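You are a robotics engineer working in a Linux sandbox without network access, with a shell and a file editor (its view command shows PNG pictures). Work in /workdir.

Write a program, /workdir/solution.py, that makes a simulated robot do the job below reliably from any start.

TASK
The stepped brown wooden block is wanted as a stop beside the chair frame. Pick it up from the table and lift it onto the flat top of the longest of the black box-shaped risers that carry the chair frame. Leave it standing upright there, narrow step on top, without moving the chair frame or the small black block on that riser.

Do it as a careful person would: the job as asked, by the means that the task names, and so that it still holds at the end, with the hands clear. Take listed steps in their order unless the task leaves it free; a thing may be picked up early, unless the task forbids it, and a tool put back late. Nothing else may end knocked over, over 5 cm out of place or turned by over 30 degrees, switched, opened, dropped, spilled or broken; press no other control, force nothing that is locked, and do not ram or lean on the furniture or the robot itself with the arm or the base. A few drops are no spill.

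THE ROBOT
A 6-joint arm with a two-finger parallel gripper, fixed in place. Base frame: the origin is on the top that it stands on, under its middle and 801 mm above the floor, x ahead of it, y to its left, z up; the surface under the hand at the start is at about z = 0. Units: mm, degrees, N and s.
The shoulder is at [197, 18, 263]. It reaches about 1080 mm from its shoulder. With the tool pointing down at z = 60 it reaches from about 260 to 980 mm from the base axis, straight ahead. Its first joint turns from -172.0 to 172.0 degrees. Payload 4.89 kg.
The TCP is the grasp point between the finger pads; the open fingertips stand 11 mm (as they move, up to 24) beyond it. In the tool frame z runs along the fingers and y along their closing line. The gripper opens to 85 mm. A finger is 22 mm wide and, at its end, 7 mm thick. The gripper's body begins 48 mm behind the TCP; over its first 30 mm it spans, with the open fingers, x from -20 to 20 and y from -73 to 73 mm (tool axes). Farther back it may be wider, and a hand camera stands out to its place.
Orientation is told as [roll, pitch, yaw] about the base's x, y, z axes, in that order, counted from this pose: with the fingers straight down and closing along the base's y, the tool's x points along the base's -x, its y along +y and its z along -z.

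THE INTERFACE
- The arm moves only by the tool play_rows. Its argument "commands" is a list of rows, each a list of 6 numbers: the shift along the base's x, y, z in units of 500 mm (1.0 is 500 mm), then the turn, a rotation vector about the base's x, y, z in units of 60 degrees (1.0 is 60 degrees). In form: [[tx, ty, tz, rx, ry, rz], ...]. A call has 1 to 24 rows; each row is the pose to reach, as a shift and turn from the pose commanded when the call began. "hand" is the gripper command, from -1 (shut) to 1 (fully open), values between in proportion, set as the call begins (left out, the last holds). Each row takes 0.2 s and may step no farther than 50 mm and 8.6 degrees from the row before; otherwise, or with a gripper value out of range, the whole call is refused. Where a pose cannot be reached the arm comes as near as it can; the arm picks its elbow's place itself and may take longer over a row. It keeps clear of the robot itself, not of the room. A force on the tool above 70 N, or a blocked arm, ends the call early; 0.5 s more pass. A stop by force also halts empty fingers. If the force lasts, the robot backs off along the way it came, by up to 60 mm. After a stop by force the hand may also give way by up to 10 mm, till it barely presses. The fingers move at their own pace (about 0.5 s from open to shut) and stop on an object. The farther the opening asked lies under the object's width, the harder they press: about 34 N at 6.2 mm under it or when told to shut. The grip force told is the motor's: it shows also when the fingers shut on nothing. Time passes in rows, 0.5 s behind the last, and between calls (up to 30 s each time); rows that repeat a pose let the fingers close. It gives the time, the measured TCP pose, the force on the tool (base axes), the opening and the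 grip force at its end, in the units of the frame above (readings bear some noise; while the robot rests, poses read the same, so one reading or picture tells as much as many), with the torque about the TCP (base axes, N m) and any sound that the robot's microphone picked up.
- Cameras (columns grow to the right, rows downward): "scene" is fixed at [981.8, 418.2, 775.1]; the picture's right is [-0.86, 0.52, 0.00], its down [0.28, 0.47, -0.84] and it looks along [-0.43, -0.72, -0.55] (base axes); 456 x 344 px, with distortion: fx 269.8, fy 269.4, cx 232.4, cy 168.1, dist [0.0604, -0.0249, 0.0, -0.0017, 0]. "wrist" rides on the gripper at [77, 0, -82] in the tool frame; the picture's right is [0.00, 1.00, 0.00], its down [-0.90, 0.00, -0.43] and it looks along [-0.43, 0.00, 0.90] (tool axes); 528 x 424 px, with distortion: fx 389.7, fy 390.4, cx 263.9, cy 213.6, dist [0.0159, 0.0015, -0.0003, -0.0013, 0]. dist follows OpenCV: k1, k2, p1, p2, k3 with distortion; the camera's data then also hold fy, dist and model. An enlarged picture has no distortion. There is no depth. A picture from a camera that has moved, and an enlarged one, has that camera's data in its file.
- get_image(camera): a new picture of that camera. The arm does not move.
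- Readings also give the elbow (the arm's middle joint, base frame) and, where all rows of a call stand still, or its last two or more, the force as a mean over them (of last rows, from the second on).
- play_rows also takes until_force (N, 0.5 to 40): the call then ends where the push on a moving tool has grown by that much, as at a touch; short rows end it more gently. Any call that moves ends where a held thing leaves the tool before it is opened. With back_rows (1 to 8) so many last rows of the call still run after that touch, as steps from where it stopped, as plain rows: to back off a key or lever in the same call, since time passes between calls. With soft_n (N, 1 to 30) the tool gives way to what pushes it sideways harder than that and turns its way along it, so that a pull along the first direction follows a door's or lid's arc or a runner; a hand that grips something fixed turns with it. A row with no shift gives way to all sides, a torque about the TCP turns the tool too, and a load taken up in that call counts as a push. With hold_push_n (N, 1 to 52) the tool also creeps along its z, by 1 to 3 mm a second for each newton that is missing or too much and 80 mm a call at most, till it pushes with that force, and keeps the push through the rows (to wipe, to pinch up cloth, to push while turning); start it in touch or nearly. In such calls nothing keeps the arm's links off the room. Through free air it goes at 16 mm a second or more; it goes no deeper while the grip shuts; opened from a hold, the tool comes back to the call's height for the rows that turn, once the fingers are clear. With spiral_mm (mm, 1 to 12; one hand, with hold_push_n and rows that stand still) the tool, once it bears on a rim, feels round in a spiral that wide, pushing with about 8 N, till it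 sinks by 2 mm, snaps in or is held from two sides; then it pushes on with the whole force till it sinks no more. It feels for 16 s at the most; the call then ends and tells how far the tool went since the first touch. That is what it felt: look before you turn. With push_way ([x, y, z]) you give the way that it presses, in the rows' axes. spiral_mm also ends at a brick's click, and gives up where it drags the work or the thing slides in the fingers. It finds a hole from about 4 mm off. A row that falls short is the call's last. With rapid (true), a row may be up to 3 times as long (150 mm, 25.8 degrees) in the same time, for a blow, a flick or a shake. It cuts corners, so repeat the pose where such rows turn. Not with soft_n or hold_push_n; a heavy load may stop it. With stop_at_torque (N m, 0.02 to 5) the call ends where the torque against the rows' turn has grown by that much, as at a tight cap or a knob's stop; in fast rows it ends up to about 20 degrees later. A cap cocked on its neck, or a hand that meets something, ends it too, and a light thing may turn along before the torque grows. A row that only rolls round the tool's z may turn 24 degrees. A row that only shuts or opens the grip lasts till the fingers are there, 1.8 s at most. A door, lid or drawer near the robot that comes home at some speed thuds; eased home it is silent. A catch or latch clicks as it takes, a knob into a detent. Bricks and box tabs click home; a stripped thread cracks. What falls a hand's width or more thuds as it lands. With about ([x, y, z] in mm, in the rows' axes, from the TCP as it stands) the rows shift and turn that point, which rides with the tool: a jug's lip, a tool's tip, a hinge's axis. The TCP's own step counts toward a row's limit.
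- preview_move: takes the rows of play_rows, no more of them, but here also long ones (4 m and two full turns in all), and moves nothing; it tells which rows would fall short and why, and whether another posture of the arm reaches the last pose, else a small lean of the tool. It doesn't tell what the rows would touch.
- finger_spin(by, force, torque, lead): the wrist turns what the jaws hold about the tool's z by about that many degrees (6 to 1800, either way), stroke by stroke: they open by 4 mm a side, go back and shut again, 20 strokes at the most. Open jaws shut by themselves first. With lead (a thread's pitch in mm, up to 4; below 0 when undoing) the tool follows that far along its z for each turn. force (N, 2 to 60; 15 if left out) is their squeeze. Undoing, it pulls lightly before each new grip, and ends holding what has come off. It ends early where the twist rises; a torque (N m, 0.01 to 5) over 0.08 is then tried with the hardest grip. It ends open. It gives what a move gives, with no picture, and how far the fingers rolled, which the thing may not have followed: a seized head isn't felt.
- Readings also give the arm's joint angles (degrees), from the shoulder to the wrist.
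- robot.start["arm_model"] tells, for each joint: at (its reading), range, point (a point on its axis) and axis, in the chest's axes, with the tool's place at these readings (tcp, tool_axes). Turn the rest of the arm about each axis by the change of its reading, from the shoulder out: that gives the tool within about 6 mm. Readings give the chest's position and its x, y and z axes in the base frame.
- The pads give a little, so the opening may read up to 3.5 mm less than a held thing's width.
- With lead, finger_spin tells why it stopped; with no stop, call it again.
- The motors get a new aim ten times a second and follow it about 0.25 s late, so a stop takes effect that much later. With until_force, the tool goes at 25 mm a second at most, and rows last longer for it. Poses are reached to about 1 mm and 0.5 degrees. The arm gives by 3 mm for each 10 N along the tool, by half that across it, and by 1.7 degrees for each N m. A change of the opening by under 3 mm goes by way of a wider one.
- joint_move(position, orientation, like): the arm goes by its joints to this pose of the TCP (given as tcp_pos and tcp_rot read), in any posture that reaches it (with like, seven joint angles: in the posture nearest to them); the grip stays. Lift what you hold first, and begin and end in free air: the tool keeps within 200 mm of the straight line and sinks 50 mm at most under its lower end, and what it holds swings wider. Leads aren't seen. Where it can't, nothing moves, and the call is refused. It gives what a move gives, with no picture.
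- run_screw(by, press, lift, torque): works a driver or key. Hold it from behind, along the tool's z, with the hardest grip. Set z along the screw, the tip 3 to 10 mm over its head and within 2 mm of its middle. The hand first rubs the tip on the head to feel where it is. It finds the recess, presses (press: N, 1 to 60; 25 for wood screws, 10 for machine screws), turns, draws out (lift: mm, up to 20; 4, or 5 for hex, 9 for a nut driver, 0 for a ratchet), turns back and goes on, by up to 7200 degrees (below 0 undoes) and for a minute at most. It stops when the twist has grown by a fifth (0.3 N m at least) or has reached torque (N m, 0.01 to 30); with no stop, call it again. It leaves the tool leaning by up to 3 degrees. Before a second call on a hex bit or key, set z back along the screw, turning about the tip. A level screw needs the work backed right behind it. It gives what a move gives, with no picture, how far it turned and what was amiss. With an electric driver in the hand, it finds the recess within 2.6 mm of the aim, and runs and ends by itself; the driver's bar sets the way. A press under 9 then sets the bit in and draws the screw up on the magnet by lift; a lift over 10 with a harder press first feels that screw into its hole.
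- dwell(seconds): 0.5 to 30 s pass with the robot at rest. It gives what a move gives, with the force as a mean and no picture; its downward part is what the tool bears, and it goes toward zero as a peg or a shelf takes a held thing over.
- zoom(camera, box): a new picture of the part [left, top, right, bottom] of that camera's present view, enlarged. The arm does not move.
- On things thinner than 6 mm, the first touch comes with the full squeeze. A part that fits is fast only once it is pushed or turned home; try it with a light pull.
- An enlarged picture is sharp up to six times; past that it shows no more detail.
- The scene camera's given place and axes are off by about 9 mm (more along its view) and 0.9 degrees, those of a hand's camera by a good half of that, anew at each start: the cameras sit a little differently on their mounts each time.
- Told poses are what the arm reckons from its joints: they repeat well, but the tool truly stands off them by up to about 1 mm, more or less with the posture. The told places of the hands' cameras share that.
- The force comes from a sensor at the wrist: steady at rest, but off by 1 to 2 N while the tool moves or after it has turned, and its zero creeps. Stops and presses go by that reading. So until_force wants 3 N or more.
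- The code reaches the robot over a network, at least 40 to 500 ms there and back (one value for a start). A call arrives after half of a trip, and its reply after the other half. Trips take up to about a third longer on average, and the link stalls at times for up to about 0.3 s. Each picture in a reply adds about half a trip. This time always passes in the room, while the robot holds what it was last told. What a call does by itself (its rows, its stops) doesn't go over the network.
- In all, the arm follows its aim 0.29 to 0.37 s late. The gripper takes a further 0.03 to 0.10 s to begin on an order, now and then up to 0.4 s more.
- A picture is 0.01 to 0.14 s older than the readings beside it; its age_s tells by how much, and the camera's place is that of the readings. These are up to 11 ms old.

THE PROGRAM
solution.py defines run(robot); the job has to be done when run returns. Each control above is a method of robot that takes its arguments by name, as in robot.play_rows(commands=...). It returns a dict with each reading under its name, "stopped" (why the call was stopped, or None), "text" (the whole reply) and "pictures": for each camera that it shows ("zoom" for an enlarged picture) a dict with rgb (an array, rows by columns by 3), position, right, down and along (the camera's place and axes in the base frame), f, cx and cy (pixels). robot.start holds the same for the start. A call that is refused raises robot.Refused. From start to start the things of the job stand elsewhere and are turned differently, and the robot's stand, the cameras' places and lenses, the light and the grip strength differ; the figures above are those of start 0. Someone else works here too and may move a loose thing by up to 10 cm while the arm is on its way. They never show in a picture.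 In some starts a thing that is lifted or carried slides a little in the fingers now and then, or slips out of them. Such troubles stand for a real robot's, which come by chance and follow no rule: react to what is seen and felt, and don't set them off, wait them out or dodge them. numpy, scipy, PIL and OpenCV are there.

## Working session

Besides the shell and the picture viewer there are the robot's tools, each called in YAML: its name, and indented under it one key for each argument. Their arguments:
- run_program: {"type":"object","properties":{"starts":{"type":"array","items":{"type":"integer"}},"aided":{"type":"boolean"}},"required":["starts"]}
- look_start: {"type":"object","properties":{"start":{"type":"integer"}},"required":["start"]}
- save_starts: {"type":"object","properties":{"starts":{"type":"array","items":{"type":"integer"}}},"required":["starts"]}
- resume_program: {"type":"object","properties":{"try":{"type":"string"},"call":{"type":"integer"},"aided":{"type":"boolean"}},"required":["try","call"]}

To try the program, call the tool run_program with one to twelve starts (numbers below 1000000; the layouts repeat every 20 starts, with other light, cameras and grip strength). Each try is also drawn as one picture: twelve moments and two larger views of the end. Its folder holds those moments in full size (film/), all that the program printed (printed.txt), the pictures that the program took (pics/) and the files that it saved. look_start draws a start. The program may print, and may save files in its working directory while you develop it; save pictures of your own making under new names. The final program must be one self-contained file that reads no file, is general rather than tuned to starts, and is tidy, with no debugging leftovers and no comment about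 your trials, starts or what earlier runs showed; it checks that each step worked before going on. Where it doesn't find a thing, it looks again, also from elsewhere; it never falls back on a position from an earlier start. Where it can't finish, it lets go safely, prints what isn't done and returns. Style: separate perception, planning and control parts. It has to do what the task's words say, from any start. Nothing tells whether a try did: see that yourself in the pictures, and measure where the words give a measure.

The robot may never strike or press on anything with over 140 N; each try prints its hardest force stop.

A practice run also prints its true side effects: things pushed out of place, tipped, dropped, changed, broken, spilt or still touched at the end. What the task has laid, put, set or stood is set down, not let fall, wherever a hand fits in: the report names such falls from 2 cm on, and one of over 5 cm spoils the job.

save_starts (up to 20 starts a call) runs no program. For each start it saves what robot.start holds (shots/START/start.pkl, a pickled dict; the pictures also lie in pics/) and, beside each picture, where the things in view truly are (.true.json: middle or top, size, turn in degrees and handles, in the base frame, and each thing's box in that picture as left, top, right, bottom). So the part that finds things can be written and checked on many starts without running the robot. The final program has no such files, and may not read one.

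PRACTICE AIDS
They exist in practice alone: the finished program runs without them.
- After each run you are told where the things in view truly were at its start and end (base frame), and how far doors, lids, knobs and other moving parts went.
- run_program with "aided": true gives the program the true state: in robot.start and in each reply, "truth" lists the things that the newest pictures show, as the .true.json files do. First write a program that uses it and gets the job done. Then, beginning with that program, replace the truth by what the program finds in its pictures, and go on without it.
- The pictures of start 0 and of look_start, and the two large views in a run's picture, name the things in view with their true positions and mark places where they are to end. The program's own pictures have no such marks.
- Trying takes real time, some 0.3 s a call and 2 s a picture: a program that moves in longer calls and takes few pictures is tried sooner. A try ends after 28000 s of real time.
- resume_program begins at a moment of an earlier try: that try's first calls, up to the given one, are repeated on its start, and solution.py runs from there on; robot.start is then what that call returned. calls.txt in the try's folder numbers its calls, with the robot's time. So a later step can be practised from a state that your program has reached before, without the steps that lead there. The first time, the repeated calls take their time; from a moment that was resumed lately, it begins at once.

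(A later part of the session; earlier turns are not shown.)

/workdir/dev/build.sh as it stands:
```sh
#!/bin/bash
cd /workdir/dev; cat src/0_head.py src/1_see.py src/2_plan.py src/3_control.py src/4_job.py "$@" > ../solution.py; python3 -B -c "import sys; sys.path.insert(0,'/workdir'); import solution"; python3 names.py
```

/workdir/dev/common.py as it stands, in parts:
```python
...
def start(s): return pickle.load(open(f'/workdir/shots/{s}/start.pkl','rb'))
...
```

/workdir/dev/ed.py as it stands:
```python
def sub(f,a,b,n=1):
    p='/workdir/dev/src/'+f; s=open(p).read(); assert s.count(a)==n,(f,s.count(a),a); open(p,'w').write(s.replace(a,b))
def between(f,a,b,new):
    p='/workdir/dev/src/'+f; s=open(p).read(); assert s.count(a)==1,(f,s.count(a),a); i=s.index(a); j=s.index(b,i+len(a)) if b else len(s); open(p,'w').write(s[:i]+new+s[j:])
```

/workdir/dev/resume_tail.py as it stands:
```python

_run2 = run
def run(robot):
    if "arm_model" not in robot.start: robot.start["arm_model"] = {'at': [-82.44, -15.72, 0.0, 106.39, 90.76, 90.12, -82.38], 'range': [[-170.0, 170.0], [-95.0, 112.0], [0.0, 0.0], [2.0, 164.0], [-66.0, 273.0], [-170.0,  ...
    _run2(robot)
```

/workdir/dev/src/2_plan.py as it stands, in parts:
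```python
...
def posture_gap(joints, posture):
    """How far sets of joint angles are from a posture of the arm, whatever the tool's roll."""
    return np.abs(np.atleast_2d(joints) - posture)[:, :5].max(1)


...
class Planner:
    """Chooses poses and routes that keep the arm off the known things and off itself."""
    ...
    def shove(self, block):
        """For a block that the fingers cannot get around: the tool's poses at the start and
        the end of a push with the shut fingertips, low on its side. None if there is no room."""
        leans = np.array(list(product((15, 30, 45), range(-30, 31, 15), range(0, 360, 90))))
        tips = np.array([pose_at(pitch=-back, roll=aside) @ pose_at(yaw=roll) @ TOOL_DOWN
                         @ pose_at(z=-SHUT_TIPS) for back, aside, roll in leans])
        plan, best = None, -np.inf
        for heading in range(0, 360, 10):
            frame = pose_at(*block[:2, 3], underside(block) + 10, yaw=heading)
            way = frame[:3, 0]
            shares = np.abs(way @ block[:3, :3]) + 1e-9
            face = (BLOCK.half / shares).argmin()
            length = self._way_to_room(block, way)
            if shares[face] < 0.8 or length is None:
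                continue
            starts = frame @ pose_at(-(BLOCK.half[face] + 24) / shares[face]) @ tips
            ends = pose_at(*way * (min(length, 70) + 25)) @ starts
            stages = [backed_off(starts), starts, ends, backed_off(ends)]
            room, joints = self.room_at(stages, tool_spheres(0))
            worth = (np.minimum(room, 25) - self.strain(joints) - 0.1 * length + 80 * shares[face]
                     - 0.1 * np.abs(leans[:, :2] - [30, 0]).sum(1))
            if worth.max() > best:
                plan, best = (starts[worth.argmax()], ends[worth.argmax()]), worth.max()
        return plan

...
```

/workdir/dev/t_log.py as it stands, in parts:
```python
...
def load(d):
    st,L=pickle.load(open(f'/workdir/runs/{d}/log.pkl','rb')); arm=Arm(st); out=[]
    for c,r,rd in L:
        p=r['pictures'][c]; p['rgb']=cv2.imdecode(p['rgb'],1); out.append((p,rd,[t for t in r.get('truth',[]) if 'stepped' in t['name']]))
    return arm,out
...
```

run_program:
  starts: [763374,81966,884516,5200,5221,5242,5263,5284,5305,5326,5347,5368]
  aided: true

```text
start 763374: the program ran to its end; ended at 122 s after 56 calls; force stops 0; side effects: none; picture: runs/035_start763374/film.png
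truly, at the start (base frame, mm): stepped wooden block middle [501.0, 153.0, 37.0], turned -93.0 degrees; long riser top top [417.0, -488.0, 159.0], turned 135.0 degrees; chair frame middle [444.0, -611.0, 366.0], turned 146.0 degrees; long stop block middle [438.0, -470.0, 178.0], turned 149.0 degrees
truly, at the end (base frame, mm): stepped wooden block middle [349.0, -423.0, 197.0], turned -164.0 degrees; long riser top top [417.0, -488.0, 159.0], turned 135.0 degrees; chair frame middle [444.0, -611.0, 366.0], turned 146.0 degrees; long stop block middle [438.0, -470.0, 178.0], turned 149.0 degrees; long riser block middle [356.0, -515.0, 80.0], turned 135.0 degrees
[upright>riser] regrip [upright>riser] DONE []

start 81966: the program ran to its end; ended at 145 s after 51 calls; force stops 0; side effects: none; picture: runs/035_start81966/film.png
truly, at the start (base frame, mm): stepped wooden block middle [301.0, -230.0, 37.0], turned -152.0 degrees; long riser top top [-40.0, 300.0, 159.0], turned 0.0 degrees; chair frame middle [-146.0, 367.0, 366.0], turned 11.0 degrees; long stop block middle [-42.0, 272.0, 178.0], turned 14.0 degrees; long spacer block middle [500.0, -150.0, 25.0], turned 0.0 degrees
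truly, at the end (base frame, mm): stepped wooden block middle [53.0, 314.0, 197.0], turned -178.0 degrees; long riser top top [-40.0, 300.0, 159.0], turned 0.0 degrees; chair frame middle [-146.0, 367.0, 366.0], turned 11.0 degrees; long stop block middle [-42.0, 272.0, 178.0], turned 14.0 degrees; long riser block middle [-16.0, 362.0, 80.0], turned 0.0 degrees
there is no place to look from. [upright>riser] DONE []

start 884516: the program ran to its end; ended at 105 s after 40 calls; force stops 0; side effects: none; picture: runs/035_start884516/film.png
truly, at the start (base frame, mm): stepped wooden block middle [368.0, -208.0, 37.0], turned -164.0 degrees; long riser top top [-40.0, 300.0, 159.0], turned 0.0 degrees; chair frame middle [-146.0, 367.0, 366.0], turned 11.0 degrees; long stop block middle [-42.0, 272.0, 178.0], turned 14.0 degrees; long spacer block middle [500.0, -150.0, 25.0], turned 0.0 degrees
truly, at the end (base frame, mm): stepped wooden block middle [50.0, 298.0, 197.0], turned -158.0 degrees; long riser top top [-40.0, 300.0, 159.0], turned 0.0 degrees; chair frame middle [-146.0, 367.0, 366.0], turned 11.0 degrees; long stop block middle [-42.0, 272.0, 178.0], turned 14.0 degrees; long riser block middle [-16.0, 362.0, 80.0], turned 0.0 degrees
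[upright>riser] DONE []

start 5200: the program ran to its end; ended at 87 s after 35 calls; force stops 0; side effects: none; picture: runs/035_start5200/film.png
truly, at the start (base frame, mm): stepped wooden block middle [606.0, 124.0, 37.0], turned 159.0 degrees; long riser top top [382.0, -523.0, 159.0], turned 135.0 degrees; chair frame middle [409.0, -646.0, 366.0], turned 146.0 degrees; long stop block middle [403.0, -505.0, 178.0], turned 149.0 degrees
truly, at the end (base frame, mm): stepped wooden block middle [315.0, -458.0, 197.0], turned 15.0 degrees; long riser top top [382.0, -523.0, 159.0], turned 135.0 degrees; chair frame middle [409.0, -646.0, 366.0], turned 146.0 degrees; long stop block middle [403.0, -505.0, 178.0], turned 149.0 degrees; long riser block middle [321.0, -550.0, 80.0], turned 135.0 degrees
[upright>riser] DONE []

start 5221: the program ran to its end; ended at 176 s after 76 calls; force stops 0; side effects: none; picture: runs/035_start5221/film.png
truly, at the start (base frame, mm): stepped wooden block middle [367.0, -181.0, 37.0], turned -117.0 degrees; long riser top top [-40.0, 300.0, 159.0], turned 0.0 degrees; chair frame middle [-146.0, 367.0, 366.0], turned 11.0 degrees; long stop block middle [-42.0, 272.0, 178.0], turned 14.0 degrees; seat board middle [240.0, 693.0, 39.0], turned 0.0 degrees; black base slab middle [272.0, 687.0, 17.0], turned 0.0 degrees
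truly, at the end (base frame, mm): stepped wooden block middle [49.0, 316.0, 197.0], turned -2.0 degrees; long riser top top [-40.0, 300.0, 159.0], turned 0.0 degrees; chair frame middle [-146.0, 367.0, 366.0], turned 11.0 degrees; long stop block middle [-42.0, 272.0, 178.0], turned 14.0 degrees; long riser block middle [-16.0, 362.0, 80.0], turned 0.0 degrees
[upright>riser] regrip [upright>riser] regrip [upright>riser] DONE []

start 5242: the program ran to its end; ended at 353 s after 151 calls; force stops 0; side effects: none; picture: runs/035_start5242/film.png
truly, at the start (base frame, mm): stepped wooden block middle [406.0, -178.0, 37.0], turned 149.0 degrees; long riser top top [-40.0, 300.0, 159.0], turned 0.0 degrees; chair frame middle [-146.0, 367.0, 366.0], turned 11.0 degrees; long stop block middle [-42.0, 272.0, 178.0], turned 14.0 degrees
truly, at the end (base frame, mm): stepped wooden block middle [48.0, 312.0, 197.0], turned -178.0 degrees; long riser top top [-40.0, 300.0, 159.0], turned 0.0 degrees; chair frame middle [-146.0, 367.0, 366.0], turned 11.0 degrees; long stop block middle [-42.0, 272.0, 178.0], turned 14.0 degrees; long riser block middle [-16.0, 362.0, 80.0], turned 0.0 degrees
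[upright>riser] slipped [front>end] [end>upright] [upright>riser] left [upright>riser] regrip [upright>riser] left [upright>riser] DONE []

start 5263: the program ran to its end; ended at 88 s after 39 calls; force stops 0; side effects: none; picture: runs/035_start5263/film.png
truly, at the start (base frame, mm): stepped wooden block middle [605.0, 109.0, 37.0], turned 49.0 degrees; long riser top top [382.0, -523.0, 159.0], turned 135.0 degrees; chair frame middle [409.0, -646.0, 366.0], turned 146.0 degrees; long stop block middle [403.0, -505.0, 178.0], turned 149.0 degrees; long spacer block middle [318.0, 177.0, 25.0], turned 135.0 degrees
truly, at the end (base frame, mm): stepped wooden block middle [313.0, -459.0, 197.0], turned 15.0 degrees; long riser top top [382.0, -523.0, 159.0], turned 135.0 degrees; chair frame middle [409.0, -646.0, 366.0], turned 146.0 degrees; long stop block middle [403.0, -505.0, 178.0], turned 149.0 degrees; long riser block middle [321.0, -550.0, 80.0], turned 135.0 degrees
[upright>riser] DONE []

start 5284: the program ran to its end; ended at 96 s after 37 calls; force stops 0; side effects: none; picture: runs/035_start5284/film.png
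truly, at the start (base frame, mm): stepped wooden block middle [498.0, 42.0, 37.0], turned 25.0 degrees; chair frame middle [409.0, -646.0, 366.0], turned 146.0 degrees; long stop block middle [403.0, -505.0, 178.0], turned 149.0 degrees; long spacer block middle [318.0, 177.0, 25.0], turned 135.0 degrees
truly, at the end (base frame, mm): stepped wooden block middle [314.0, -466.0, 197.0], turned -45.0 degrees; long riser top top [382.0, -523.0, 159.0], turned 135.0 degrees; chair frame middle [409.0, -646.0, 366.0], turned 146.0 degrees; long stop block middle [403.0, -505.0, 178.0], turned 149.0 degrees; long riser block middle [321.0, -550.0, 80.0], turned 135.0 degrees
[upright>riser] DONE []

start 5305: the program ran to its end; ended at 142 s after 55 calls; force stops 0; side effects: none; picture: runs/035_start5305/film.png
truly, at the start (base frame, mm): stepped wooden block middle [306.0, -228.0, 37.0], turned 56.0 degrees; long riser top top [-40.0, 300.0, 159.0], turned 0.0 degrees; chair frame middle [-146.0, 367.0, 366.0], turned 11.0 degrees; long stop block middle [-42.0, 272.0, 178.0], turned 14.0 degrees; long spacer block middle [500.0, -150.0, 25.0], turned 0.0 degrees
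truly, at the end (base frame, mm): stepped wooden block middle [48.0, 315.0, 197.0], turned -3.0 degrees; long riser top top [-40.0, 300.0, 159.0], turned 0.0 degrees; chair frame middle [-146.0, 367.0, 366.0], turned 11.0 degrees; long stop block middle [-42.0, 272.0, 178.0], turned 14.0 degrees; long riser block middle [-16.0, 362.0, 80.0], turned 0.0 degrees
[upright>riser] regrip [upright>riser] DONE []

start 5326: the program ran to its end; ended at 112 s after 40 calls; force stops 0; side effects: none; picture: runs/035_start5326/film.png
truly, at the start (base frame, mm): stepped wooden block middle [301.0, -230.0, 37.0], turned -152.0 degrees; long riser top top [-40.0, 300.0, 159.0], turned 0.0 degrees; chair frame middle [-146.0, 367.0, 366.0], turned 11.0 degrees; long stop block middle [-42.0, 272.0, 178.0], turned 14.0 degrees; long spacer block middle [500.0, -150.0, 25.0], turned 0.0 degrees
truly, at the end (base frame, mm): stepped wooden block middle [49.0, 314.0, 197.0], turned -178.0 degrees; long riser top top [-40.0, 300.0, 159.0], turned 0.0 degrees; chair frame middle [-146.0, 367.0, 366.0], turned 11.0 degrees; long stop block middle [-42.0, 272.0, 178.0], turned 14.0 degrees; long riser block middle [-16.0, 362.0, 80.0], turned 0.0 degrees
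[upright>riser] DONE []

start 5347: the program ran to its end; ended at 182 s after 73 calls; force stops 0; side effects: none; picture: runs/035_start5347/film.png
truly, at the start (base frame, mm): stepped wooden block middle [557.0, -30.0, 37.0], turned 63.0 degrees; long riser top top [382.0, -523.0, 159.0], turned 135.0 degrees; chair frame middle [409.0, -646.0, 366.0], turned 146.0 degrees; long stop block middle [403.0, -505.0, 178.0], turned 149.0 degrees; long riser block middle [321.0, -550.0, 80.0], turned 135.0 degrees
truly, at the end (base frame, mm): stepped wooden block middle [313.0, -465.0, 197.0], turned -45.0 degrees; long riser top top [382.0, -523.0, 159.0], turned 135.0 degrees; chair frame middle [409.0, -646.0, 366.0], turned 146.0 degrees; long stop block middle [403.0, -505.0, 178.0], turned 149.0 degrees; long riser block middle [321.0, -550.0, 80.0], turned 135.0 degrees
[upright>riser] regrip [upright>riser] left [upright>riser] DONE []

start 5368: the program ran to its end; ended at 110 s after 39 calls; force stops 0; side effects: none; picture: runs/035_start5368/film.png
truly, at the start (base frame, mm): stepped wooden block middle [354.0, -209.0, 37.0], turned 59.0 degrees; long riser top top [-40.0, 300.0, 159.0], turned 0.0 degrees; chair frame middle [-146.0, 367.0, 366.0], turned 11.0 degrees; long stop block middle [-42.0, 272.0, 178.0], turned 14.0 degrees; long spacer block middle [500.0, -150.0, 25.0], turned 0.0 degrees
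truly, at the end (base frame, mm): stepped wooden block middle [48.0, 313.0, 197.0], turned -178.0 degrees; long riser top top [-40.0, 300.0, 159.0], turned 0.0 degrees; chair frame middle [-146.0, 367.0, 366.0], turned 11.0 degrees; long stop block middle [-42.0, 272.0, 178.0], turned 14.0 degrees; long riser block middle [-16.0, 362.0, 80.0], turned 0.0 degrees
[upright>riser] DONE []
```

```bash
cd /workdir/dev; python - <<'E'
import pickle,numpy as np
st=pickle.load(open('/workdir/shots/14/start.pkl','rb'))
m={a:np.array(b).tolist() for a,b in st['arm_model'].items()}
open('resume_tail.py','w').write(f'''
_run2 = run
def run(robot):
    robot.start.setdefault("arm_model", {m!r})
    _run2(robot)
''')
E
./build.sh debug_tail.py resume_tail.py
```

```text
(no output)
```

resume_program:
  try: "031_start763374"
  call: 37
  aided: true

```text
start 763374: the program ran to its end; ended at 164 s after 35 calls; force stops 0; side effects: none; picture: runs/036_start763374/film.png
truly, at the start (base frame, mm): stepped wooden block middle [501.0, 153.0, 37.0], turned -93.0 degrees; long riser top top [417.0, -488.0, 159.0], turned 135.0 degrees; chair frame middle [444.0, -611.0, 366.0], turned 146.0 degrees; long stop block middle [438.0, -470.0, 178.0], turned 149.0 degrees
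truly, at the end (base frame, mm): stepped wooden block middle [349.0, -423.0, 197.0], turned -165.0 degrees; long riser top top [417.0, -488.0, 159.0], turned 135.0 degrees; chair frame middle [444.0, -611.0, 366.0], turned 146.0 degrees; long stop block middle [438.0, -470.0, 178.0], turned 149.0 degrees; long riser block middle [356.0, -515.0, 80.0], turned 135.0 degrees
[upright>riser] DONE []
```

```bash
cd /workdir; grep -E "TRUE|PRINT" runs/036_start763374/log.txt | cut -c1-140 | head -20
```

```text
#1 picture 0 scene TRUE [473.0, -239.0, 37.0] yaw -133.0 tilt 0
#3 picture 1 wrist TRUE [473.0, -239.0, 37.0] yaw -133.0 tilt 0
#5 picture 2 wrist TRUE [473.0, -239.0, 37.0] yaw -133.0 tilt 0
#6 picture 3 scene TRUE [473.0, -239.0, 37.0] yaw -133.0 tilt 0
#8 picture 4 wrist TRUE [473.0, -239.0, 37.0] yaw -133.0 tilt 0
#10 picture 5 wrist TRUE [473.0, -239.0, 37.0] yaw -133.0 tilt 0
PRINT The block rests upright; it is to go upright to [348.0, -423.0, 197.0].
#13 picture 6 wrist TRUE [473.0, -239.0, 37.0] yaw -133.0 tilt 0
#15 picture 7 wrist TRUE [473.0, -239.0, 37.0] yaw -133.0 tilt 0
#18 picture 8 wrist TRUE [472.0, -239.0, 61.0] yaw -132.0 tilt 1
#20 picture 9 wrist TRUE [464.0, -255.0, 62.0] yaw -134.0 tilt 2
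#22 picture 10 wrist TRUE [462.0, -256.0, 222.0] yaw -134.0 tilt 2
#24 picture 11 wrist TRUE [347.0, -422.0, 221.0] yaw -165.0 tilt 1
#27 picture 12 wrist TRUE [348.0, -422.0, 198.0] yaw -165.0 tilt 2
#32 picture 13 wrist TRUE [349.0, -423.0, 197.0] yaw -165.0 tilt 0
#34 picture 14 wrist TRUE [349.0, -423.0, 197.0] yaw -165.0 tilt 0
PRINT Done: the block stands upright on the long riser, beside the chair frame.
```

resume_program:
  try: "031_start763374"
  call: 40
  aided: true

```text
start 763374: the program ran to its end; ended at 179 s after 36 calls; force stops 0; side effects: none; picture: runs/037_start763374/film.png
truly, at the start (base frame, mm): stepped wooden block middle [501.0, 153.0, 37.0], turned -93.0 degrees; long riser top top [417.0, -488.0, 159.0], turned 135.0 degrees; chair frame middle [444.0, -611.0, 366.0], turned 146.0 degrees; long stop block middle [438.0, -470.0, 178.0], turned 149.0 degrees
truly, at the end (base frame, mm): stepped wooden block middle [350.0, -423.0, 197.0], turned -164.0 degrees; long riser top top [417.0, -488.0, 159.0], turned 135.0 degrees; chair frame middle [444.0, -611.0, 366.0], turned 146.0 degrees; long stop block middle [438.0, -470.0, 178.0], turned 149.0 degrees; long riser block middle [356.0, -515.0, 80.0], turned 135.0 degrees
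[upright>riser] DONE []
```

```bash
cd /workdir/dev; ls *tail*.py; ./build.sh debug_tail.py resume_tail.py
```

```text
debug_tail.py
probe_tail.py
resume_tail.py
```

resume_program:
  try: "031_start763374"
  call: 41

```text
start 763374: the program ran to its end; ended at 258 s after 75 calls; force stops 0; side effects: none; picture: runs/038_start763374/film.png
truly, at the start (base frame, mm): stepped wooden block middle [501.0, 153.0, 37.0], turned -93.0 degrees; long riser top top [417.0, -488.0, 159.0], turned 135.0 degrees; chair frame middle [444.0, -611.0, 366.0], turned 146.0 degrees; long stop block middle [438.0, -470.0, 178.0], turned 149.0 degrees
truly, at the end (base frame, mm): stepped wooden block middle [349.0, -423.0, 197.0], turned -165.0 degrees; long riser top top [417.0, -488.0, 159.0], turned 135.0 degrees; chair frame middle [444.0, -611.0, 366.0], turned 146.0 degrees; long stop block middle [438.0, -470.0, 178.0], turned 149.0 degrees; long riser block middle [356.0, -515.0, 80.0], turned 135.0 degrees
[back>end] [end>upright] [upright>riser] DONE []
```

```bash
cd /workdir/dev; echo "
Planner.BERTH = 10.0
" > berth_tail.py; ./build.sh debug_tail.py resume_tail.py berth_tail.py
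```

```text
(no output)
```

resume_program:
  try: "031_start763374"
  call: 41

```text
start 763374: the program ran to its end; ended at 264 s after 76 calls; force stops 0; side effects: none; picture: runs/039_start763374/film.png
truly, at the start (base frame, mm): stepped wooden block middle [501.0, 153.0, 37.0], turned -93.0 degrees; long riser top top [417.0, -488.0, 159.0], turned 135.0 degrees; chair frame middle [444.0, -611.0, 366.0], turned 146.0 degrees; long stop block middle [438.0, -470.0, 178.0], turned 149.0 degrees
truly, at the end (base frame, mm): stepped wooden block middle [353.0, -428.0, 197.0], turned -175.0 degrees; long riser top top [417.0, -488.0, 159.0], turned 135.0 degrees; chair frame middle [444.0, -611.0, 366.0], turned 146.0 degrees; long stop block middle [438.0, -470.0, 178.0], turned 149.0 degrees; long riser block middle [356.0, -515.0, 80.0], turned 135.0 degrees
[back>end] [end>upright] [upright>riser] DONE []
```

```bash
cd /workdir/dev; cat > berth_tail.py <<'E'

Planner.BERTH = 10.0
_clear = Planner.clearance
def _blind(self, *a):
    keep, self.supports = self.supports, []
    try: return _clear(self, *a)
    finally: self.supports = keep
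Planner.clearance = _blind
_handling = Planner.handling
def _biased(self, blocks, grip):
    worth, joints = _handling(self, blocks, grip)
    return worth + 100 * (posture_gap(joints, np.array([-56.5, 40.5, 118.5, 145.5, 46.8, 69.4])) < 3) * (len(joints) == 1), joints
Planner.handling = _biased
E
./build.sh debug_tail.py resume_tail.py berth_tail.py
```

```text
(no output)
```

resume_program:
  try: "031_start763374"
  call: 41

```text
start 763374: the program ran to its end; ended at 313 s after 104 calls; force stops 0; side effects: none; picture: runs/040_start763374/film.png
truly, at the start (base frame, mm): stepped wooden block middle [501.0, 153.0, 37.0], turned -93.0 degrees; long riser top top [417.0, -488.0, 159.0], turned 135.0 degrees; chair frame middle [444.0, -611.0, 366.0], turned 146.0 degrees; long stop block middle [438.0, -470.0, 178.0], turned 149.0 degrees
truly, at the end (base frame, mm): stepped wooden block middle [350.0, -423.0, 197.0], turned -165.0 degrees; long riser top top [417.0, -488.0, 159.0], turned 135.0 degrees; chair frame middle [444.0, -611.0, 366.0], turned 146.0 degrees; long stop block middle [438.0, -470.0, 178.0], turned 149.0 degrees; long riser block middle [356.0, -515.0, 80.0], turned 135.0 degrees
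[back>end] The arm touched something with the tool at [569.5, -234.6, 45.5]. the block did not come between the fingers. [back>end] [end>upright] [upright>riser] regrip [upright>riser] DONE ['hardest press of base, trunk or arm so far: 73 N']
```

```bash
cd /workdir/dev; cp -r src src_v3; python - <<'E'
from ed import *
sub('2_plan.py','product((15, 30, 45), range(-30, 31, 15), range(0, 360, 90))','product((0, 15, 30, 45), range(-45, 46, 15), range(0, 360, 90))')
E
./build.sh; (timeout 560 python t_rec.py wallB2 wallA nearbase > /tmp/a.txt 2>&1 &) ; timeout 560 python t_rec.py wallA2 wallB > /tmp/b.txt 2>&1; sleep 100; cut -c1-330 /tmp/a.txt /tmp/b.txt; grep -h "^shove" /tmp/sim_9wallB2.txt /tmp/sim_4wallB.txt | cut -c1-200
```

```text
9 wallB2 FAIL [40.0, 200.0, 37.0] {'room': 85, 'riser': 39, 'fore': 98, 'block': 7} 33s [upright>riser] left Not done: the block is not stood on the long riser, because the block rests upright where the hand cannot get 
5 wallA OK [46.0, 318.0, 197.0] {'room': 8, 'riser': 12, 'fore': 63, 'block': -2, '-fall': 0, '-tip': 0} 94s [upright>riser] left shove shove [back>end] [end>upright] [upright>riser] DONE
17 nearbase OK [49.0, 320.0, 197.0] {'room': 35, 'riser': 21, 'fore': 68, 'block': -5, '-fall': 0, '-tip': 0} 104s [upright>riser] left shove shove [front>end] [end>upright] [upright>riser] DONE
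8 wallA2 FAIL [228.0, 459.0, 37.0] {'room': 33, 'riser': 12, 'fore': 62, 'block': -1} 69s [upright>riser] left shove shove there is no place to look from. there is no place to look from. Not done: the block is not stood on the long riser, because the wooden block was not found.
4 wallB OK [56.0, 302.0, 197.0] {'room': 35, 'riser': 18, 'fore': 14, 'block': -1, '-fall': 0, '-tip': 0} 106s [upright>riser] left shove shove [back>end] [end>upright] [upright>riser] DONE
shove 4.0s None
shove 5.9s [[480.0, -451.4, 30.8] x[-0.5, 0.87, -0.0] up[-0.0, -0.5, -0.87], [432.5, -369.2, 30.8] x[-0.5, 0.87, -0.0] up[-0.0, -0.5, -0.87]]#2
shove 6.1s [[327.7, -276.8, 33.2] x[-0.87, 0.5, 0.0] up[0.0, -0.26, -0.97], [388.3, -311.8, 33.2] x[-0.87, 0.5, 0.0] up[0.0, -0.26, -0.97]]#2
```

```bash
cd /workdir/dev; cp src_v3/*.py src/; ./build.sh; cp ../solution.py solution_v3_clean.py; cd ..; wc -l solution.py; awk 'length>110' solution.py | wc -l; grep -n -i -E "truth|debug|pickle|open\(|trial|start [0-9]" solution.py; diff dev/solution_v2_clean.py solution.py
```

```text
1693 solution.py
0
799a800,804
> def posture_gap(joints, posture):
>     """How far sets of joint angles are from a posture of the arm, whatever the tool's roll."""
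>     return np.abs(np.atleast_2d(joints) - posture)[:, :5].max(1)
> 
> 
901c906
<         """Middles and radii of spheres covering the trunk, the forearm and the tool."""
---
>         """Middles and radii of spheres covering the trunk, the forearm, the wrist and the tool."""
903,904c908,909
<         base, shoulder, elbow, wrist, knuckle, _ = points.swapaxes(0, 1)
<         side, twist = axes[:, 1], axes[:, 4]
---
>         base, shoulder, elbow, cuff, knuckle, flange = points.swapaxes(0, 1)
>         side, twist, ahead = axes[:, 1], axes[:, 4], tools[:, :3, 2]
912,916c917,922
<                       (shoulder, elbow + 131 * side, 9, 50))
<         forearm = links((elbow + 12 * side, elbow + 145 * side, 5, 62), (elbow, wrist, 9, 44),
<                         (wrist - 15 * side, knuckle, 4, 44),
<                         (knuckle + 18 * twist, knuckle - 60 * twist, 3, 44))
<         return trunk, forearm, (carry(tools, on_tool[:, :3]), on_tool[:, 3])
---
>                       (shoulder, elbow + 131 * side, 9, 50),
>                       (elbow + 12 * side, elbow + 145 * side, 5, 62))
>         wrist = links((cuff - 15 * side, knuckle, 4, 44),
>                       (knuckle + 18 * twist, knuckle - 60 * twist, 3, 44),
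>                       (flange - 117 * ahead, flange, 4, 44))
>         return trunk, links((elbow, cuff, 9, 44)), wrist, (carry(tools, on_tool[:, :3]), on_tool[:, 3])
925a932
>     BERTH = 70.0        # the forearm needs this much room around its middle line
934a942,943
>         self._failed = []
>         self._shunned = []
949a959,969
>     def shun(self, joints):
>         """Keep away from this posture of the arm from now on."""
>         self._shunned.append(joints)
>         self._spots = {}
> 
>     def note_failure(self, joints):
>         """Shun a posture once a step has failed in it for the second time."""
>         if any(posture_gap(joints, other)[0] < 4 for other in self._failed):
>             self.shun(joints)
>         self._failed.append(joints)
> 
954,956c974,976
<         trunk, forearm, tool = self.arm.spheres(joints, on_tool)
<         middles = np.concatenate([trunk[0], forearm[0], tool[0]], 1)
<         radii = np.concatenate([trunk[1], forearm[1], tool[1]])
---
>         trunk, forearm, wrist, tool = self.arm.spheres(joints, on_tool)
>         middles = np.concatenate([trunk[0], forearm[0], wrist[0], tool[0]], 1)
>         radii = np.concatenate([trunk[1], forearm[1], wrist[1], tool[1]])
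959a980,985
>         # Only the tool feels a light touch, so the arm behind it keeps farther off.
>         room += [box.distance(wrist[0]) - wrist[1] for box in self.supports]
>         room += [box.distance(forearm[0]) - self.BERTH for box in (*self.fixtures, *self.supports, *others)]
>         room.append(forearm[0][..., 2] - self.BERTH - Table.THING_HEIGHT)
>         room += [np.interp(posture_gap(joints, posture), (5, 9), (self.TIGHT / 2, 100))[:, None]
>                  for posture in self._shunned]
1280c1306
<     def __init__(self, robot, arm):
---
>     def __init__(self, robot, arm, on_bump):
1282a1309
>         self.on_bump = on_bump   # is given the joint angles where the arm itself touches something
1312a1340,1342
>         if any(words in self.reading["text"] for words in ("leant on", "arm was blocked")):
>             print(f"The arm touched something with the tool at {self.reading['tcp_pos']}.")
>             self.on_bump(self.joints)
1368d1397
<         self.hand = Hand(robot, self.arm)
1370a1400
>         self.hand = Hand(robot, self.arm, self.planner.shun)
1594a1625
>             self.planner.note_failure(self.hand.joints)
1601a1633
>         self.planner.note_failure(self.hand.joints)
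```

run_program:
  starts: [610040,327781,845522,193263,471004,958745,236486,714227,582968,369709,807450,145191]

```text
start 610040: the program ran to its end; ended at 148 s after 72 calls; force stops 0; side effects: none; picture: runs/041_start610040/film.png
truly, at the start (base frame, mm): stepped wooden block middle [606.0, 124.0, 37.0], turned 159.0 degrees; chair frame middle [409.0, -646.0, 366.0], turned 146.0 degrees; long stop block middle [403.0, -505.0, 178.0], turned 149.0 degrees; long spacer block middle [318.0, 177.0, 25.0], turned 135.0 degrees
truly, at the end (base frame, mm): stepped wooden block middle [313.0, -458.0, 197.0], turned 15.0 degrees; long riser top top [382.0, -523.0, 159.0], turned 135.0 degrees; chair frame middle [409.0, -646.0, 366.0], turned 146.0 degrees; long stop block middle [403.0, -505.0, 178.0], turned 149.0 degrees; long riser block middle [321.0, -550.0, 80.0], turned 135.0 degrees
The block rests upright; it is to go upright to [313.0, -458.0, 197.0].
Setback: the block is not seen in its grip.
The block rests upright; it is to go upright to [313.0, -458.0, 197.0].
Setback: the block has slid in the fingers and needs a new grip.
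The block rests upright; it is to go upright to [313.0, -458.0, 197.0].
Done: the block stands upright on the long riser, beside the chair frame.

start 327781: the program ran to its end; ended at 106 s after 40 calls; force stops 0; side effects: none; picture: runs/041_start327781/film.png
truly, at the start (base frame, mm): stepped wooden block middle [367.0, -181.0, 37.0], turned -117.0 degrees; long riser top top [-40.0, 300.0, 159.0], turned 0.0 degrees; chair frame middle [-146.0, 367.0, 366.0], turned 11.0 degrees; long stop block middle [-42.0, 272.0, 178.0], turned 14.0 degrees
truly, at the end (base frame, mm): stepped wooden block middle [48.0, 315.0, 197.0], turned -3.0 degrees; long riser top top [-40.0, 300.0, 159.0], turned 0.0 degrees; chair frame middle [-146.0, 367.0, 366.0], turned 11.0 degrees; long stop block middle [-42.0, 272.0, 178.0], turned 14.0 degrees; long riser block middle [-16.0, 362.0, 80.0], turned 0.0 degrees
The block rests upright; it is to go upright to [48.0, 314.0, 197.0].
Done: the block stands upright on the long riser, beside the chair frame.

start 845522: the program ran to its end; ended at 103 s after 40 calls; force stops 0; side effects: none; picture: runs/041_start845522/film.png
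truly, at the start (base frame, mm): stepped wooden block middle [406.0, -178.0, 37.0], turned 149.0 degrees; long riser top top [-40.0, 300.0, 159.0], turned 0.0 degrees; chair frame middle [-146.0, 367.0, 366.0], turned 11.0 degrees; long stop block middle [-42.0, 272.0, 178.0], turned 14.0 degrees
truly, at the end (base frame, mm): stepped wooden block middle [49.0, 314.0, 197.0], turned -168.0 degrees; long riser top top [-40.0, 300.0, 159.0], turned 0.0 degrees; chair frame middle [-146.0, 367.0, 366.0], turned 11.0 degrees; long stop block middle [-42.0, 272.0, 178.0], turned 14.0 degrees; long riser block middle [-16.0, 362.0, 80.0], turned 0.0 degrees
The block rests upright; it is to go upright to [50.0, 314.0, 197.0].
Done: the block stands upright on the long riser, beside the chair frame.

start 193263: the program ran to its end; ended at 152 s after 69 calls; force stops 0; side effects: none; picture: runs/041_start193263/film.png
truly, at the start (base frame, mm): stepped wooden block middle [605.0, 109.0, 37.0], turned 49.0 degrees; long riser top top [382.0, -523.0, 159.0], turned 135.0 degrees; chair frame middle [409.0, -646.0, 366.0], turned 146.0 degrees; long stop block middle [403.0, -505.0, 178.0], turned 149.0 degrees; long riser block middle [321.0, -550.0, 80.0], turned 135.0 degrees
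truly, at the end (base frame, mm): stepped wooden block middle [318.0, -462.0, 197.0], turned 5.0 degrees; long riser top top [382.0, -523.0, 159.0], turned 135.0 degrees; chair frame middle [409.0, -646.0, 366.0], turned 146.0 degrees; long stop block middle [403.0, -505.0, 178.0], turned 149.0 degrees; long riser block middle [321.0, -550.0, 80.0], turned 135.0 degrees
The block rests upright; it is to go upright to [317.0, -462.0, 197.0].
Setback: the block is not seen in its grip.
The block rests upright; it is to go upright to [317.0, -462.0, 197.0].
Setback: stopped in row 7: the held thing left the tool; the commanded pose is now the measured one.
The block rests upright; it is to go upright to [317.0, -462.0, 197.0].
Done: the block stands upright on the long riser, beside the chair frame.

start 471004: the program ran to its end; ended at 272 s after 106 calls; force stops 0; side effects: none; picture: runs/041_start471004/film.png
truly, at the start (base frame, mm): stepped wooden block middle [498.0, 42.0, 37.0], turned 25.0 degrees; long riser top top [382.0, -523.0, 159.0], turned 135.0 degrees; chair frame middle [409.0, -646.0, 366.0], turned 146.0 degrees; long stop block middle [403.0, -505.0, 178.0], turned 149.0 degrees
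truly, at the end (base frame, mm): stepped wooden block middle [314.0, -465.0, 197.0], turned -45.0 degrees; long riser top top [382.0, -523.0, 159.0], turned 135.0 degrees; chair frame middle [409.0, -646.0, 366.0], turned 146.0 degrees; long stop block middle [403.0, -505.0, 178.0], turned 149.0 degrees; long riser block middle [321.0, -550.0, 80.0], turned 135.0 degrees
The block rests upright; it is to go upright to [312.0, -465.0, 197.0].
Setback: the block has slid in the fingers and needs a new grip.
The block rests upright; it is to go upright to [312.0, -465.0, 197.0].
Setback: the block has slid in the fingers and needs a new grip.
The block rests upright; it is to go upright to [312.0, -465.0, 197.0].
Setback: stopped in row 7: the held thing left the tool; the commanded pose is now the measured one.
The block rests upright; it is to go upright to [312.0, -465.0, 197.0].
Setback: stopped in row 7: the held thing left the tool; the commanded pose is now the measured one.
The block rests upright; it is to go upright to [312.0, -465.0, 197.0].
Done: the block stands upright on the long riser, beside the chair frame.

start 958745: the program ran to its end; ended at 115 s after 39 calls; force stops 0; side effects: none; picture: runs/041_start958745/film.png
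truly, at the start (base frame, mm): stepped wooden block middle [306.0, -228.0, 37.0], turned 56.0 degrees; long riser top top [-40.0, 300.0, 159.0], turned 0.0 degrees; chair frame middle [-146.0, 367.0, 366.0], turned 11.0 degrees; long stop block middle [-42.0, 272.0, 178.0], turned 14.0 degrees
truly, at the end (base frame, mm): stepped wooden block middle [54.0, 315.0, 197.0], turned -3.0 degrees; long riser top top [-40.0, 300.0, 159.0], turned 0.0 degrees; chair frame middle [-146.0, 367.0, 366.0], turned 11.0 degrees; long stop block middle [-42.0, 272.0, 178.0], turned 14.0 degrees; long riser block middle [-16.0, 362.0, 80.0], turned 0.0 degrees
The block rests upright; it is to go upright to [51.0, 313.0, 197.0].
Done: the block stands upright on the long riser, beside the chair frame.

start 236486: the program ran to its end; ended at 357 s after 153 calls; force stops 0; side effects: none; picture: runs/041_start236486/film.png
truly, at the start (base frame, mm): stepped wooden block middle [301.0, -230.0, 37.0], turned -152.0 degrees; long riser top top [-40.0, 300.0, 159.0], turned 0.0 degrees; chair frame middle [-146.0, 367.0, 366.0], turned 11.0 degrees; long stop block middle [-42.0, 272.0, 178.0], turned 14.0 degrees; long spacer block middle [500.0, -150.0, 25.0], turned 0.0 degrees
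truly, at the end (base frame, mm): stepped wooden block middle [49.0, 314.0, 197.0], turned -3.0 degrees; long riser top top [-40.0, 300.0, 159.0], turned 0.0 degrees; chair frame middle [-146.0, 367.0, 366.0], turned 11.0 degrees; long stop block middle [-42.0, 272.0, 178.0], turned 14.0 degrees; long riser block middle [-16.0, 362.0, 80.0], turned 0.0 degrees
The block rests upright; it is to go upright to [50.0, 314.0, 197.0].
Setback: the block slipped from its grip.
The block rests on its front; it is to go on one end to [350.0, 300.0, 50.0].
Setback: stopped in row 8: the held thing left the tool; the commanded pose is now the measured one.
The block rests on its front; it is to go on one end to [350.0, 300.0, 50.0].
Setback: the block is no longer where it was seen.
The block rests on its front; it is to go on one end to [350.0, 360.0, 50.0].
Setback: stopped in row 19: the held thing left the tool; the commanded pose is now the measured one.
The block rests on its front; it is to go on one end to [360.0, 350.0, 50.0].
Setback: stopped in row 15: the held thing left the tool; the commanded pose is now the measured one.
The block rests on its front; it is to go on one end to [380.0, 330.0, 50.0].
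The block rests on one end; it is to go upright to [380.0, 330.0, 37.0].
Setback: the block is not seen in its grip.
The block rests upright; it is to go upright to [50.0, 314.0, 197.0].
Done: the block stands upright on the long riser, beside the chair frame.

start 714227: the program ran to its end; ended at 84 s after 34 calls; force stops 0; side effects: none; picture: runs/041_start714227/film.png
truly, at the start (base frame, mm): stepped wooden block middle [557.0, -30.0, 37.0], turned 63.0 degrees; long riser top top [382.0, -523.0, 159.0], turned 135.0 degrees; chair frame middle [409.0, -646.0, 366.0], turned 146.0 degrees; long stop block middle [403.0, -505.0, 178.0], turned 149.0 degrees
truly, at the end (base frame, mm): stepped wooden block middle [317.0, -461.0, 197.0], turned 5.0 degrees; long riser top top [382.0, -523.0, 159.0], turned 135.0 degrees; chair frame middle [409.0, -646.0, 366.0], turned 146.0 degrees; long stop block middle [403.0, -505.0, 178.0], turned 149.0 degrees; long riser block middle [321.0, -550.0, 80.0], turned 135.0 degrees
The block rests upright; it is to go upright to [316.0, -461.0, 197.0].
Done: the block stands upright on the long riser, beside the chair frame.

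start 582968: the program ran to its end; ended at 135 s after 57 calls; force stops 0; side effects: none; picture: runs/041_start582968/film.png
truly, at the start (base frame, mm): stepped wooden block middle [354.0, -209.0, 37.0], turned 59.0 degrees; long riser top top [-40.0, 300.0, 159.0], turned 0.0 degrees; chair frame middle [-146.0, 367.0, 366.0], turned 11.0 degrees; long stop block middle [-42.0, 272.0, 178.0], turned 14.0 degrees
truly, at the end (base frame, mm): stepped wooden block middle [49.0, 313.0, 197.0], turned -178.0 degrees; long riser top top [-40.0, 300.0, 159.0], turned 0.0 degrees; chair frame middle [-146.0, 367.0, 366.0], turned 11.0 degrees; long stop block middle [-42.0, 272.0, 178.0], turned 14.0 degrees; long riser block middle [-16.0, 362.0, 80.0], turned 0.0 degrees
The block rests upright; it is to go upright to [49.0, 313.0, 197.0].
Setback: the block has slid in the fingers and needs a new grip.
The block rests upright; it is to go upright to [49.0, 313.0, 197.0].
Done: the block stands upright on the long riser, beside the chair frame.

start 369709: the program ran to its end; ended at 89 s after 36 calls; force stops 0; side effects: none; picture: runs/041_start369709/film.png
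truly, at the start (base frame, mm): stepped wooden block middle [403.0, 96.0, 37.0], turned 96.0 degrees; long riser top top [346.0, -488.0, 159.0], turned 135.0 degrees; chair frame middle [374.0, -611.0, 366.0], turned 146.0 degrees; long stop block middle [368.0, -470.0, 178.0], turned 149.0 degrees
truly, at the end (base frame, mm): stepped wooden block middle [281.0, -426.0, 197.0], turned 5.0 degrees; long riser top top [346.0, -488.0, 159.0], turned 135.0 degrees; chair frame middle [374.0, -611.0, 366.0], turned 146.0 degrees; long stop block middle [368.0, -470.0, 178.0], turned 149.0 degrees; long riser block middle [286.0, -515.0, 80.0], turned 135.0 degrees
The block rests upright; it is to go upright to [282.0, -426.0, 197.0].
Done: the block stands upright on the long riser, beside the chair frame.

start 807450: the program ran to its end; ended at 113 s after 42 calls; force stops 0; side effects: none; picture: runs/041_start807450/film.png
truly, at the start (base frame, mm): stepped wooden block middle [331.0, -246.0, 37.0], turned -13.0 degrees; long riser top top [-40.0, 300.0, 159.0], turned 0.0 degrees; chair frame middle [-146.0, 367.0, 366.0], turned 11.0 degrees; long stop block middle [-42.0, 272.0, 178.0], turned 14.0 degrees; long spacer block middle [500.0, -150.0, 25.0], turned 0.0 degrees
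truly, at the end (base frame, mm): stepped wooden block middle [49.0, 315.0, 197.0], turned -3.0 degrees; long riser top top [-40.0, 300.0, 159.0], turned 0.0 degrees; chair frame middle [-146.0, 367.0, 366.0], turned 11.0 degrees; long stop block middle [-42.0, 272.0, 178.0], turned 14.0 degrees; long riser block middle [-16.0, 362.0, 80.0], turned 0.0 degrees
The block rests upright; it is to go upright to [48.0, 315.0, 197.0].
Done: the block stands upright on the long riser, beside the chair frame.

start 145191: the program ran to its end; ended at 108 s after 39 calls; force stops 0; side effects: none; picture: runs/041_start145191/film.png
truly, at the start (base frame, mm): stepped wooden block middle [385.0, -176.0, 37.0], turned -121.0 degrees; long riser top top [-40.0, 300.0, 159.0], turned 0.0 degrees; chair frame middle [-146.0, 367.0, 366.0], turned 11.0 degrees; long stop block middle [-42.0, 272.0, 178.0], turned 14.0 degrees; long spacer block middle [500.0, -150.0, 25.0], turned 0.0 degrees
truly, at the end (base frame, mm): stepped wooden block middle [50.0, 313.0, 197.0], turned -178.0 degrees; long riser top top [-40.0, 300.0, 159.0], turned 0.0 degrees; chair frame middle [-146.0, 367.0, 366.0], turned 11.0 degrees; long stop block middle [-42.0, 272.0, 178.0], turned 14.0 degrees; long riser block middle [-16.0, 362.0, 80.0], turned 0.0 degrees
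The block rests upright; it is to go upright to [49.0, 313.0, 197.0].
Done: the block stands upright on the long riser, beside the chair frame.
```

```bash
cd /workdir; n=$(grep -n "slipped from" runs/035_start5242/log.txt | head -1 | cut -d: -f1); sed -n "$((n-16)),$((n+9))p" runs/035_start5242/log.txt | sed 's/ q=\[[^]]*\]//' | cut -c1-190; grep -m1 "^onto_riser" runs/035_start5242/log.txt | cut -c1-200
```

```text
PRINT The block rests upright; it is to go upright to [49.0, 313.0, 197.0].
#14 t=61.0 rows=12 {} pos=[346.8, 90.8, 256.4] gap=85.1 F=[-2.6, -1.6, -0.8]  
#15 t=64.2 rows=12 {} pos=[463.5, -213.1, 118.0] gap=85.1 F=[-2.3, 1.4, -1.9]  
#16 t=65.8 rows=3 {'hand': 0.46} pos=[463.4, -212.9, 118.1] gap=62.0 F=[-2.2, 1.3, -1.9]  
#17 picture 7 wrist TRUE [406.0, -178.0, 37.0] yaw 149.0 tilt 0
seeming_block 0.2s <0.81 [406.5, -179.1, 38.5] x[-0.86, 0.51, 0.0] up[0.0, 0.0, 1.0]>
block_is_there 2.1s True
#18 t=70.6 rows=5 {'until_force': 8} pos=[416.8, -185.6, 51.8] gap=62.0 F=[0.0, -0.2, -0.1]  
#19 picture 8 wrist TRUE [406.0, -178.0, 37.0] yaw 149.0 tilt 0
seeming_block 0.1s <0.97 [406.4, -179.3, 38.2] x[-0.86, 0.51, 0.0] up[0.0, 0.0, 1.0]>
block_is_there 1.9s True
#20 t=72.8 rows=3 {'hand': -1.0} pos=[417.7, -185.3, 52.7] gap=37.2 F=[0.6, -0.6, 0.6]  
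#21 t=74.1 rows=2 {} pos=[416.1, -185.5, 76.7] gap=37.2 F=[-0.3, -0.1, -2.0]  
#22 picture 9 wrist TRUE [404.0, -179.0, 62.0] yaw 151.0 tilt 1
find_held_block 1.1s <1.02 [404.3, -179.2, 62.6] x[-0.87, 0.49, -0.02] up[-0.02, -0.0, 1.0]>
#23 t=79.4 rows=17 {} pos=[280.8, 278.1, 81.2] gap=32.8 F=[7.2, -2.9, 10.6]  
PRINT Setback: the block slipped from its grip.
#24 t=80.8 rows=3 {'hand': -1.0} pos=[280.4, 278.3, 81.1] gap=32.3 F=[5.9, -2.7, 10.3]  
#25 t=82.0 rows=17 {'until_force': 4} pos=[280.5, 278.2, 83.4] gap=29.7 F=[2.9, -3.3, 7.2] stopped in row 2: the force on the tool changed by 
#26 t=84.1 rows=3 {'hand': 0.46} pos=[280.2, 277.7, 83.3] gap=62.0 F=[0.0, 0.4, 0.1]  
#27 t=86.0 rows=5 {} pos=[332.3, 271.9, 146.6] gap=61.6 F=[0.5, -0.2, -0.5]  
#28 t=91.0 rows=16 {} pos=[256.3, 366.5, 275.4] gap=61.6 F=[-2.3, -7.0, 1.9]  
#29 t=92.6 rows=3 {'hand': 1.0} pos=[256.4, 366.4, 275.2] gap=85.1 F=[-2.6, -6.9, 1.6]  
#30 picture 10 wrist TRUE [298.0, 301.0, 18.0] yaw 173.0 tilt 90
find_block 0.4s [[<0.91 [299.3, 299.6, 18.0] x[-0.99, 0.13, 0.0] up[0.0, 1.0, 0.0]>, <0.77 [299.2, 299.7, 18.0] x[0.99, -0.13, 0.0] up[0.0, 1.0, 0.0]>]#4]#1
#31 t=97.9 rows=14 {} pos=[268.9, 299.4, 229.5] gap=85.1 F=[1.1, -1.6, 1.9]  
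onto_riser 14.7s Move(grip [-12.9, 0.0, 15.3] x[0.77, -0.0, 0.64] up[0.64, 0.0, -0.77] target [48.6, 312.5, 197.0] x[-1.0, -0.0, 0.0] up[0.0, 0.0, 1.0])
```

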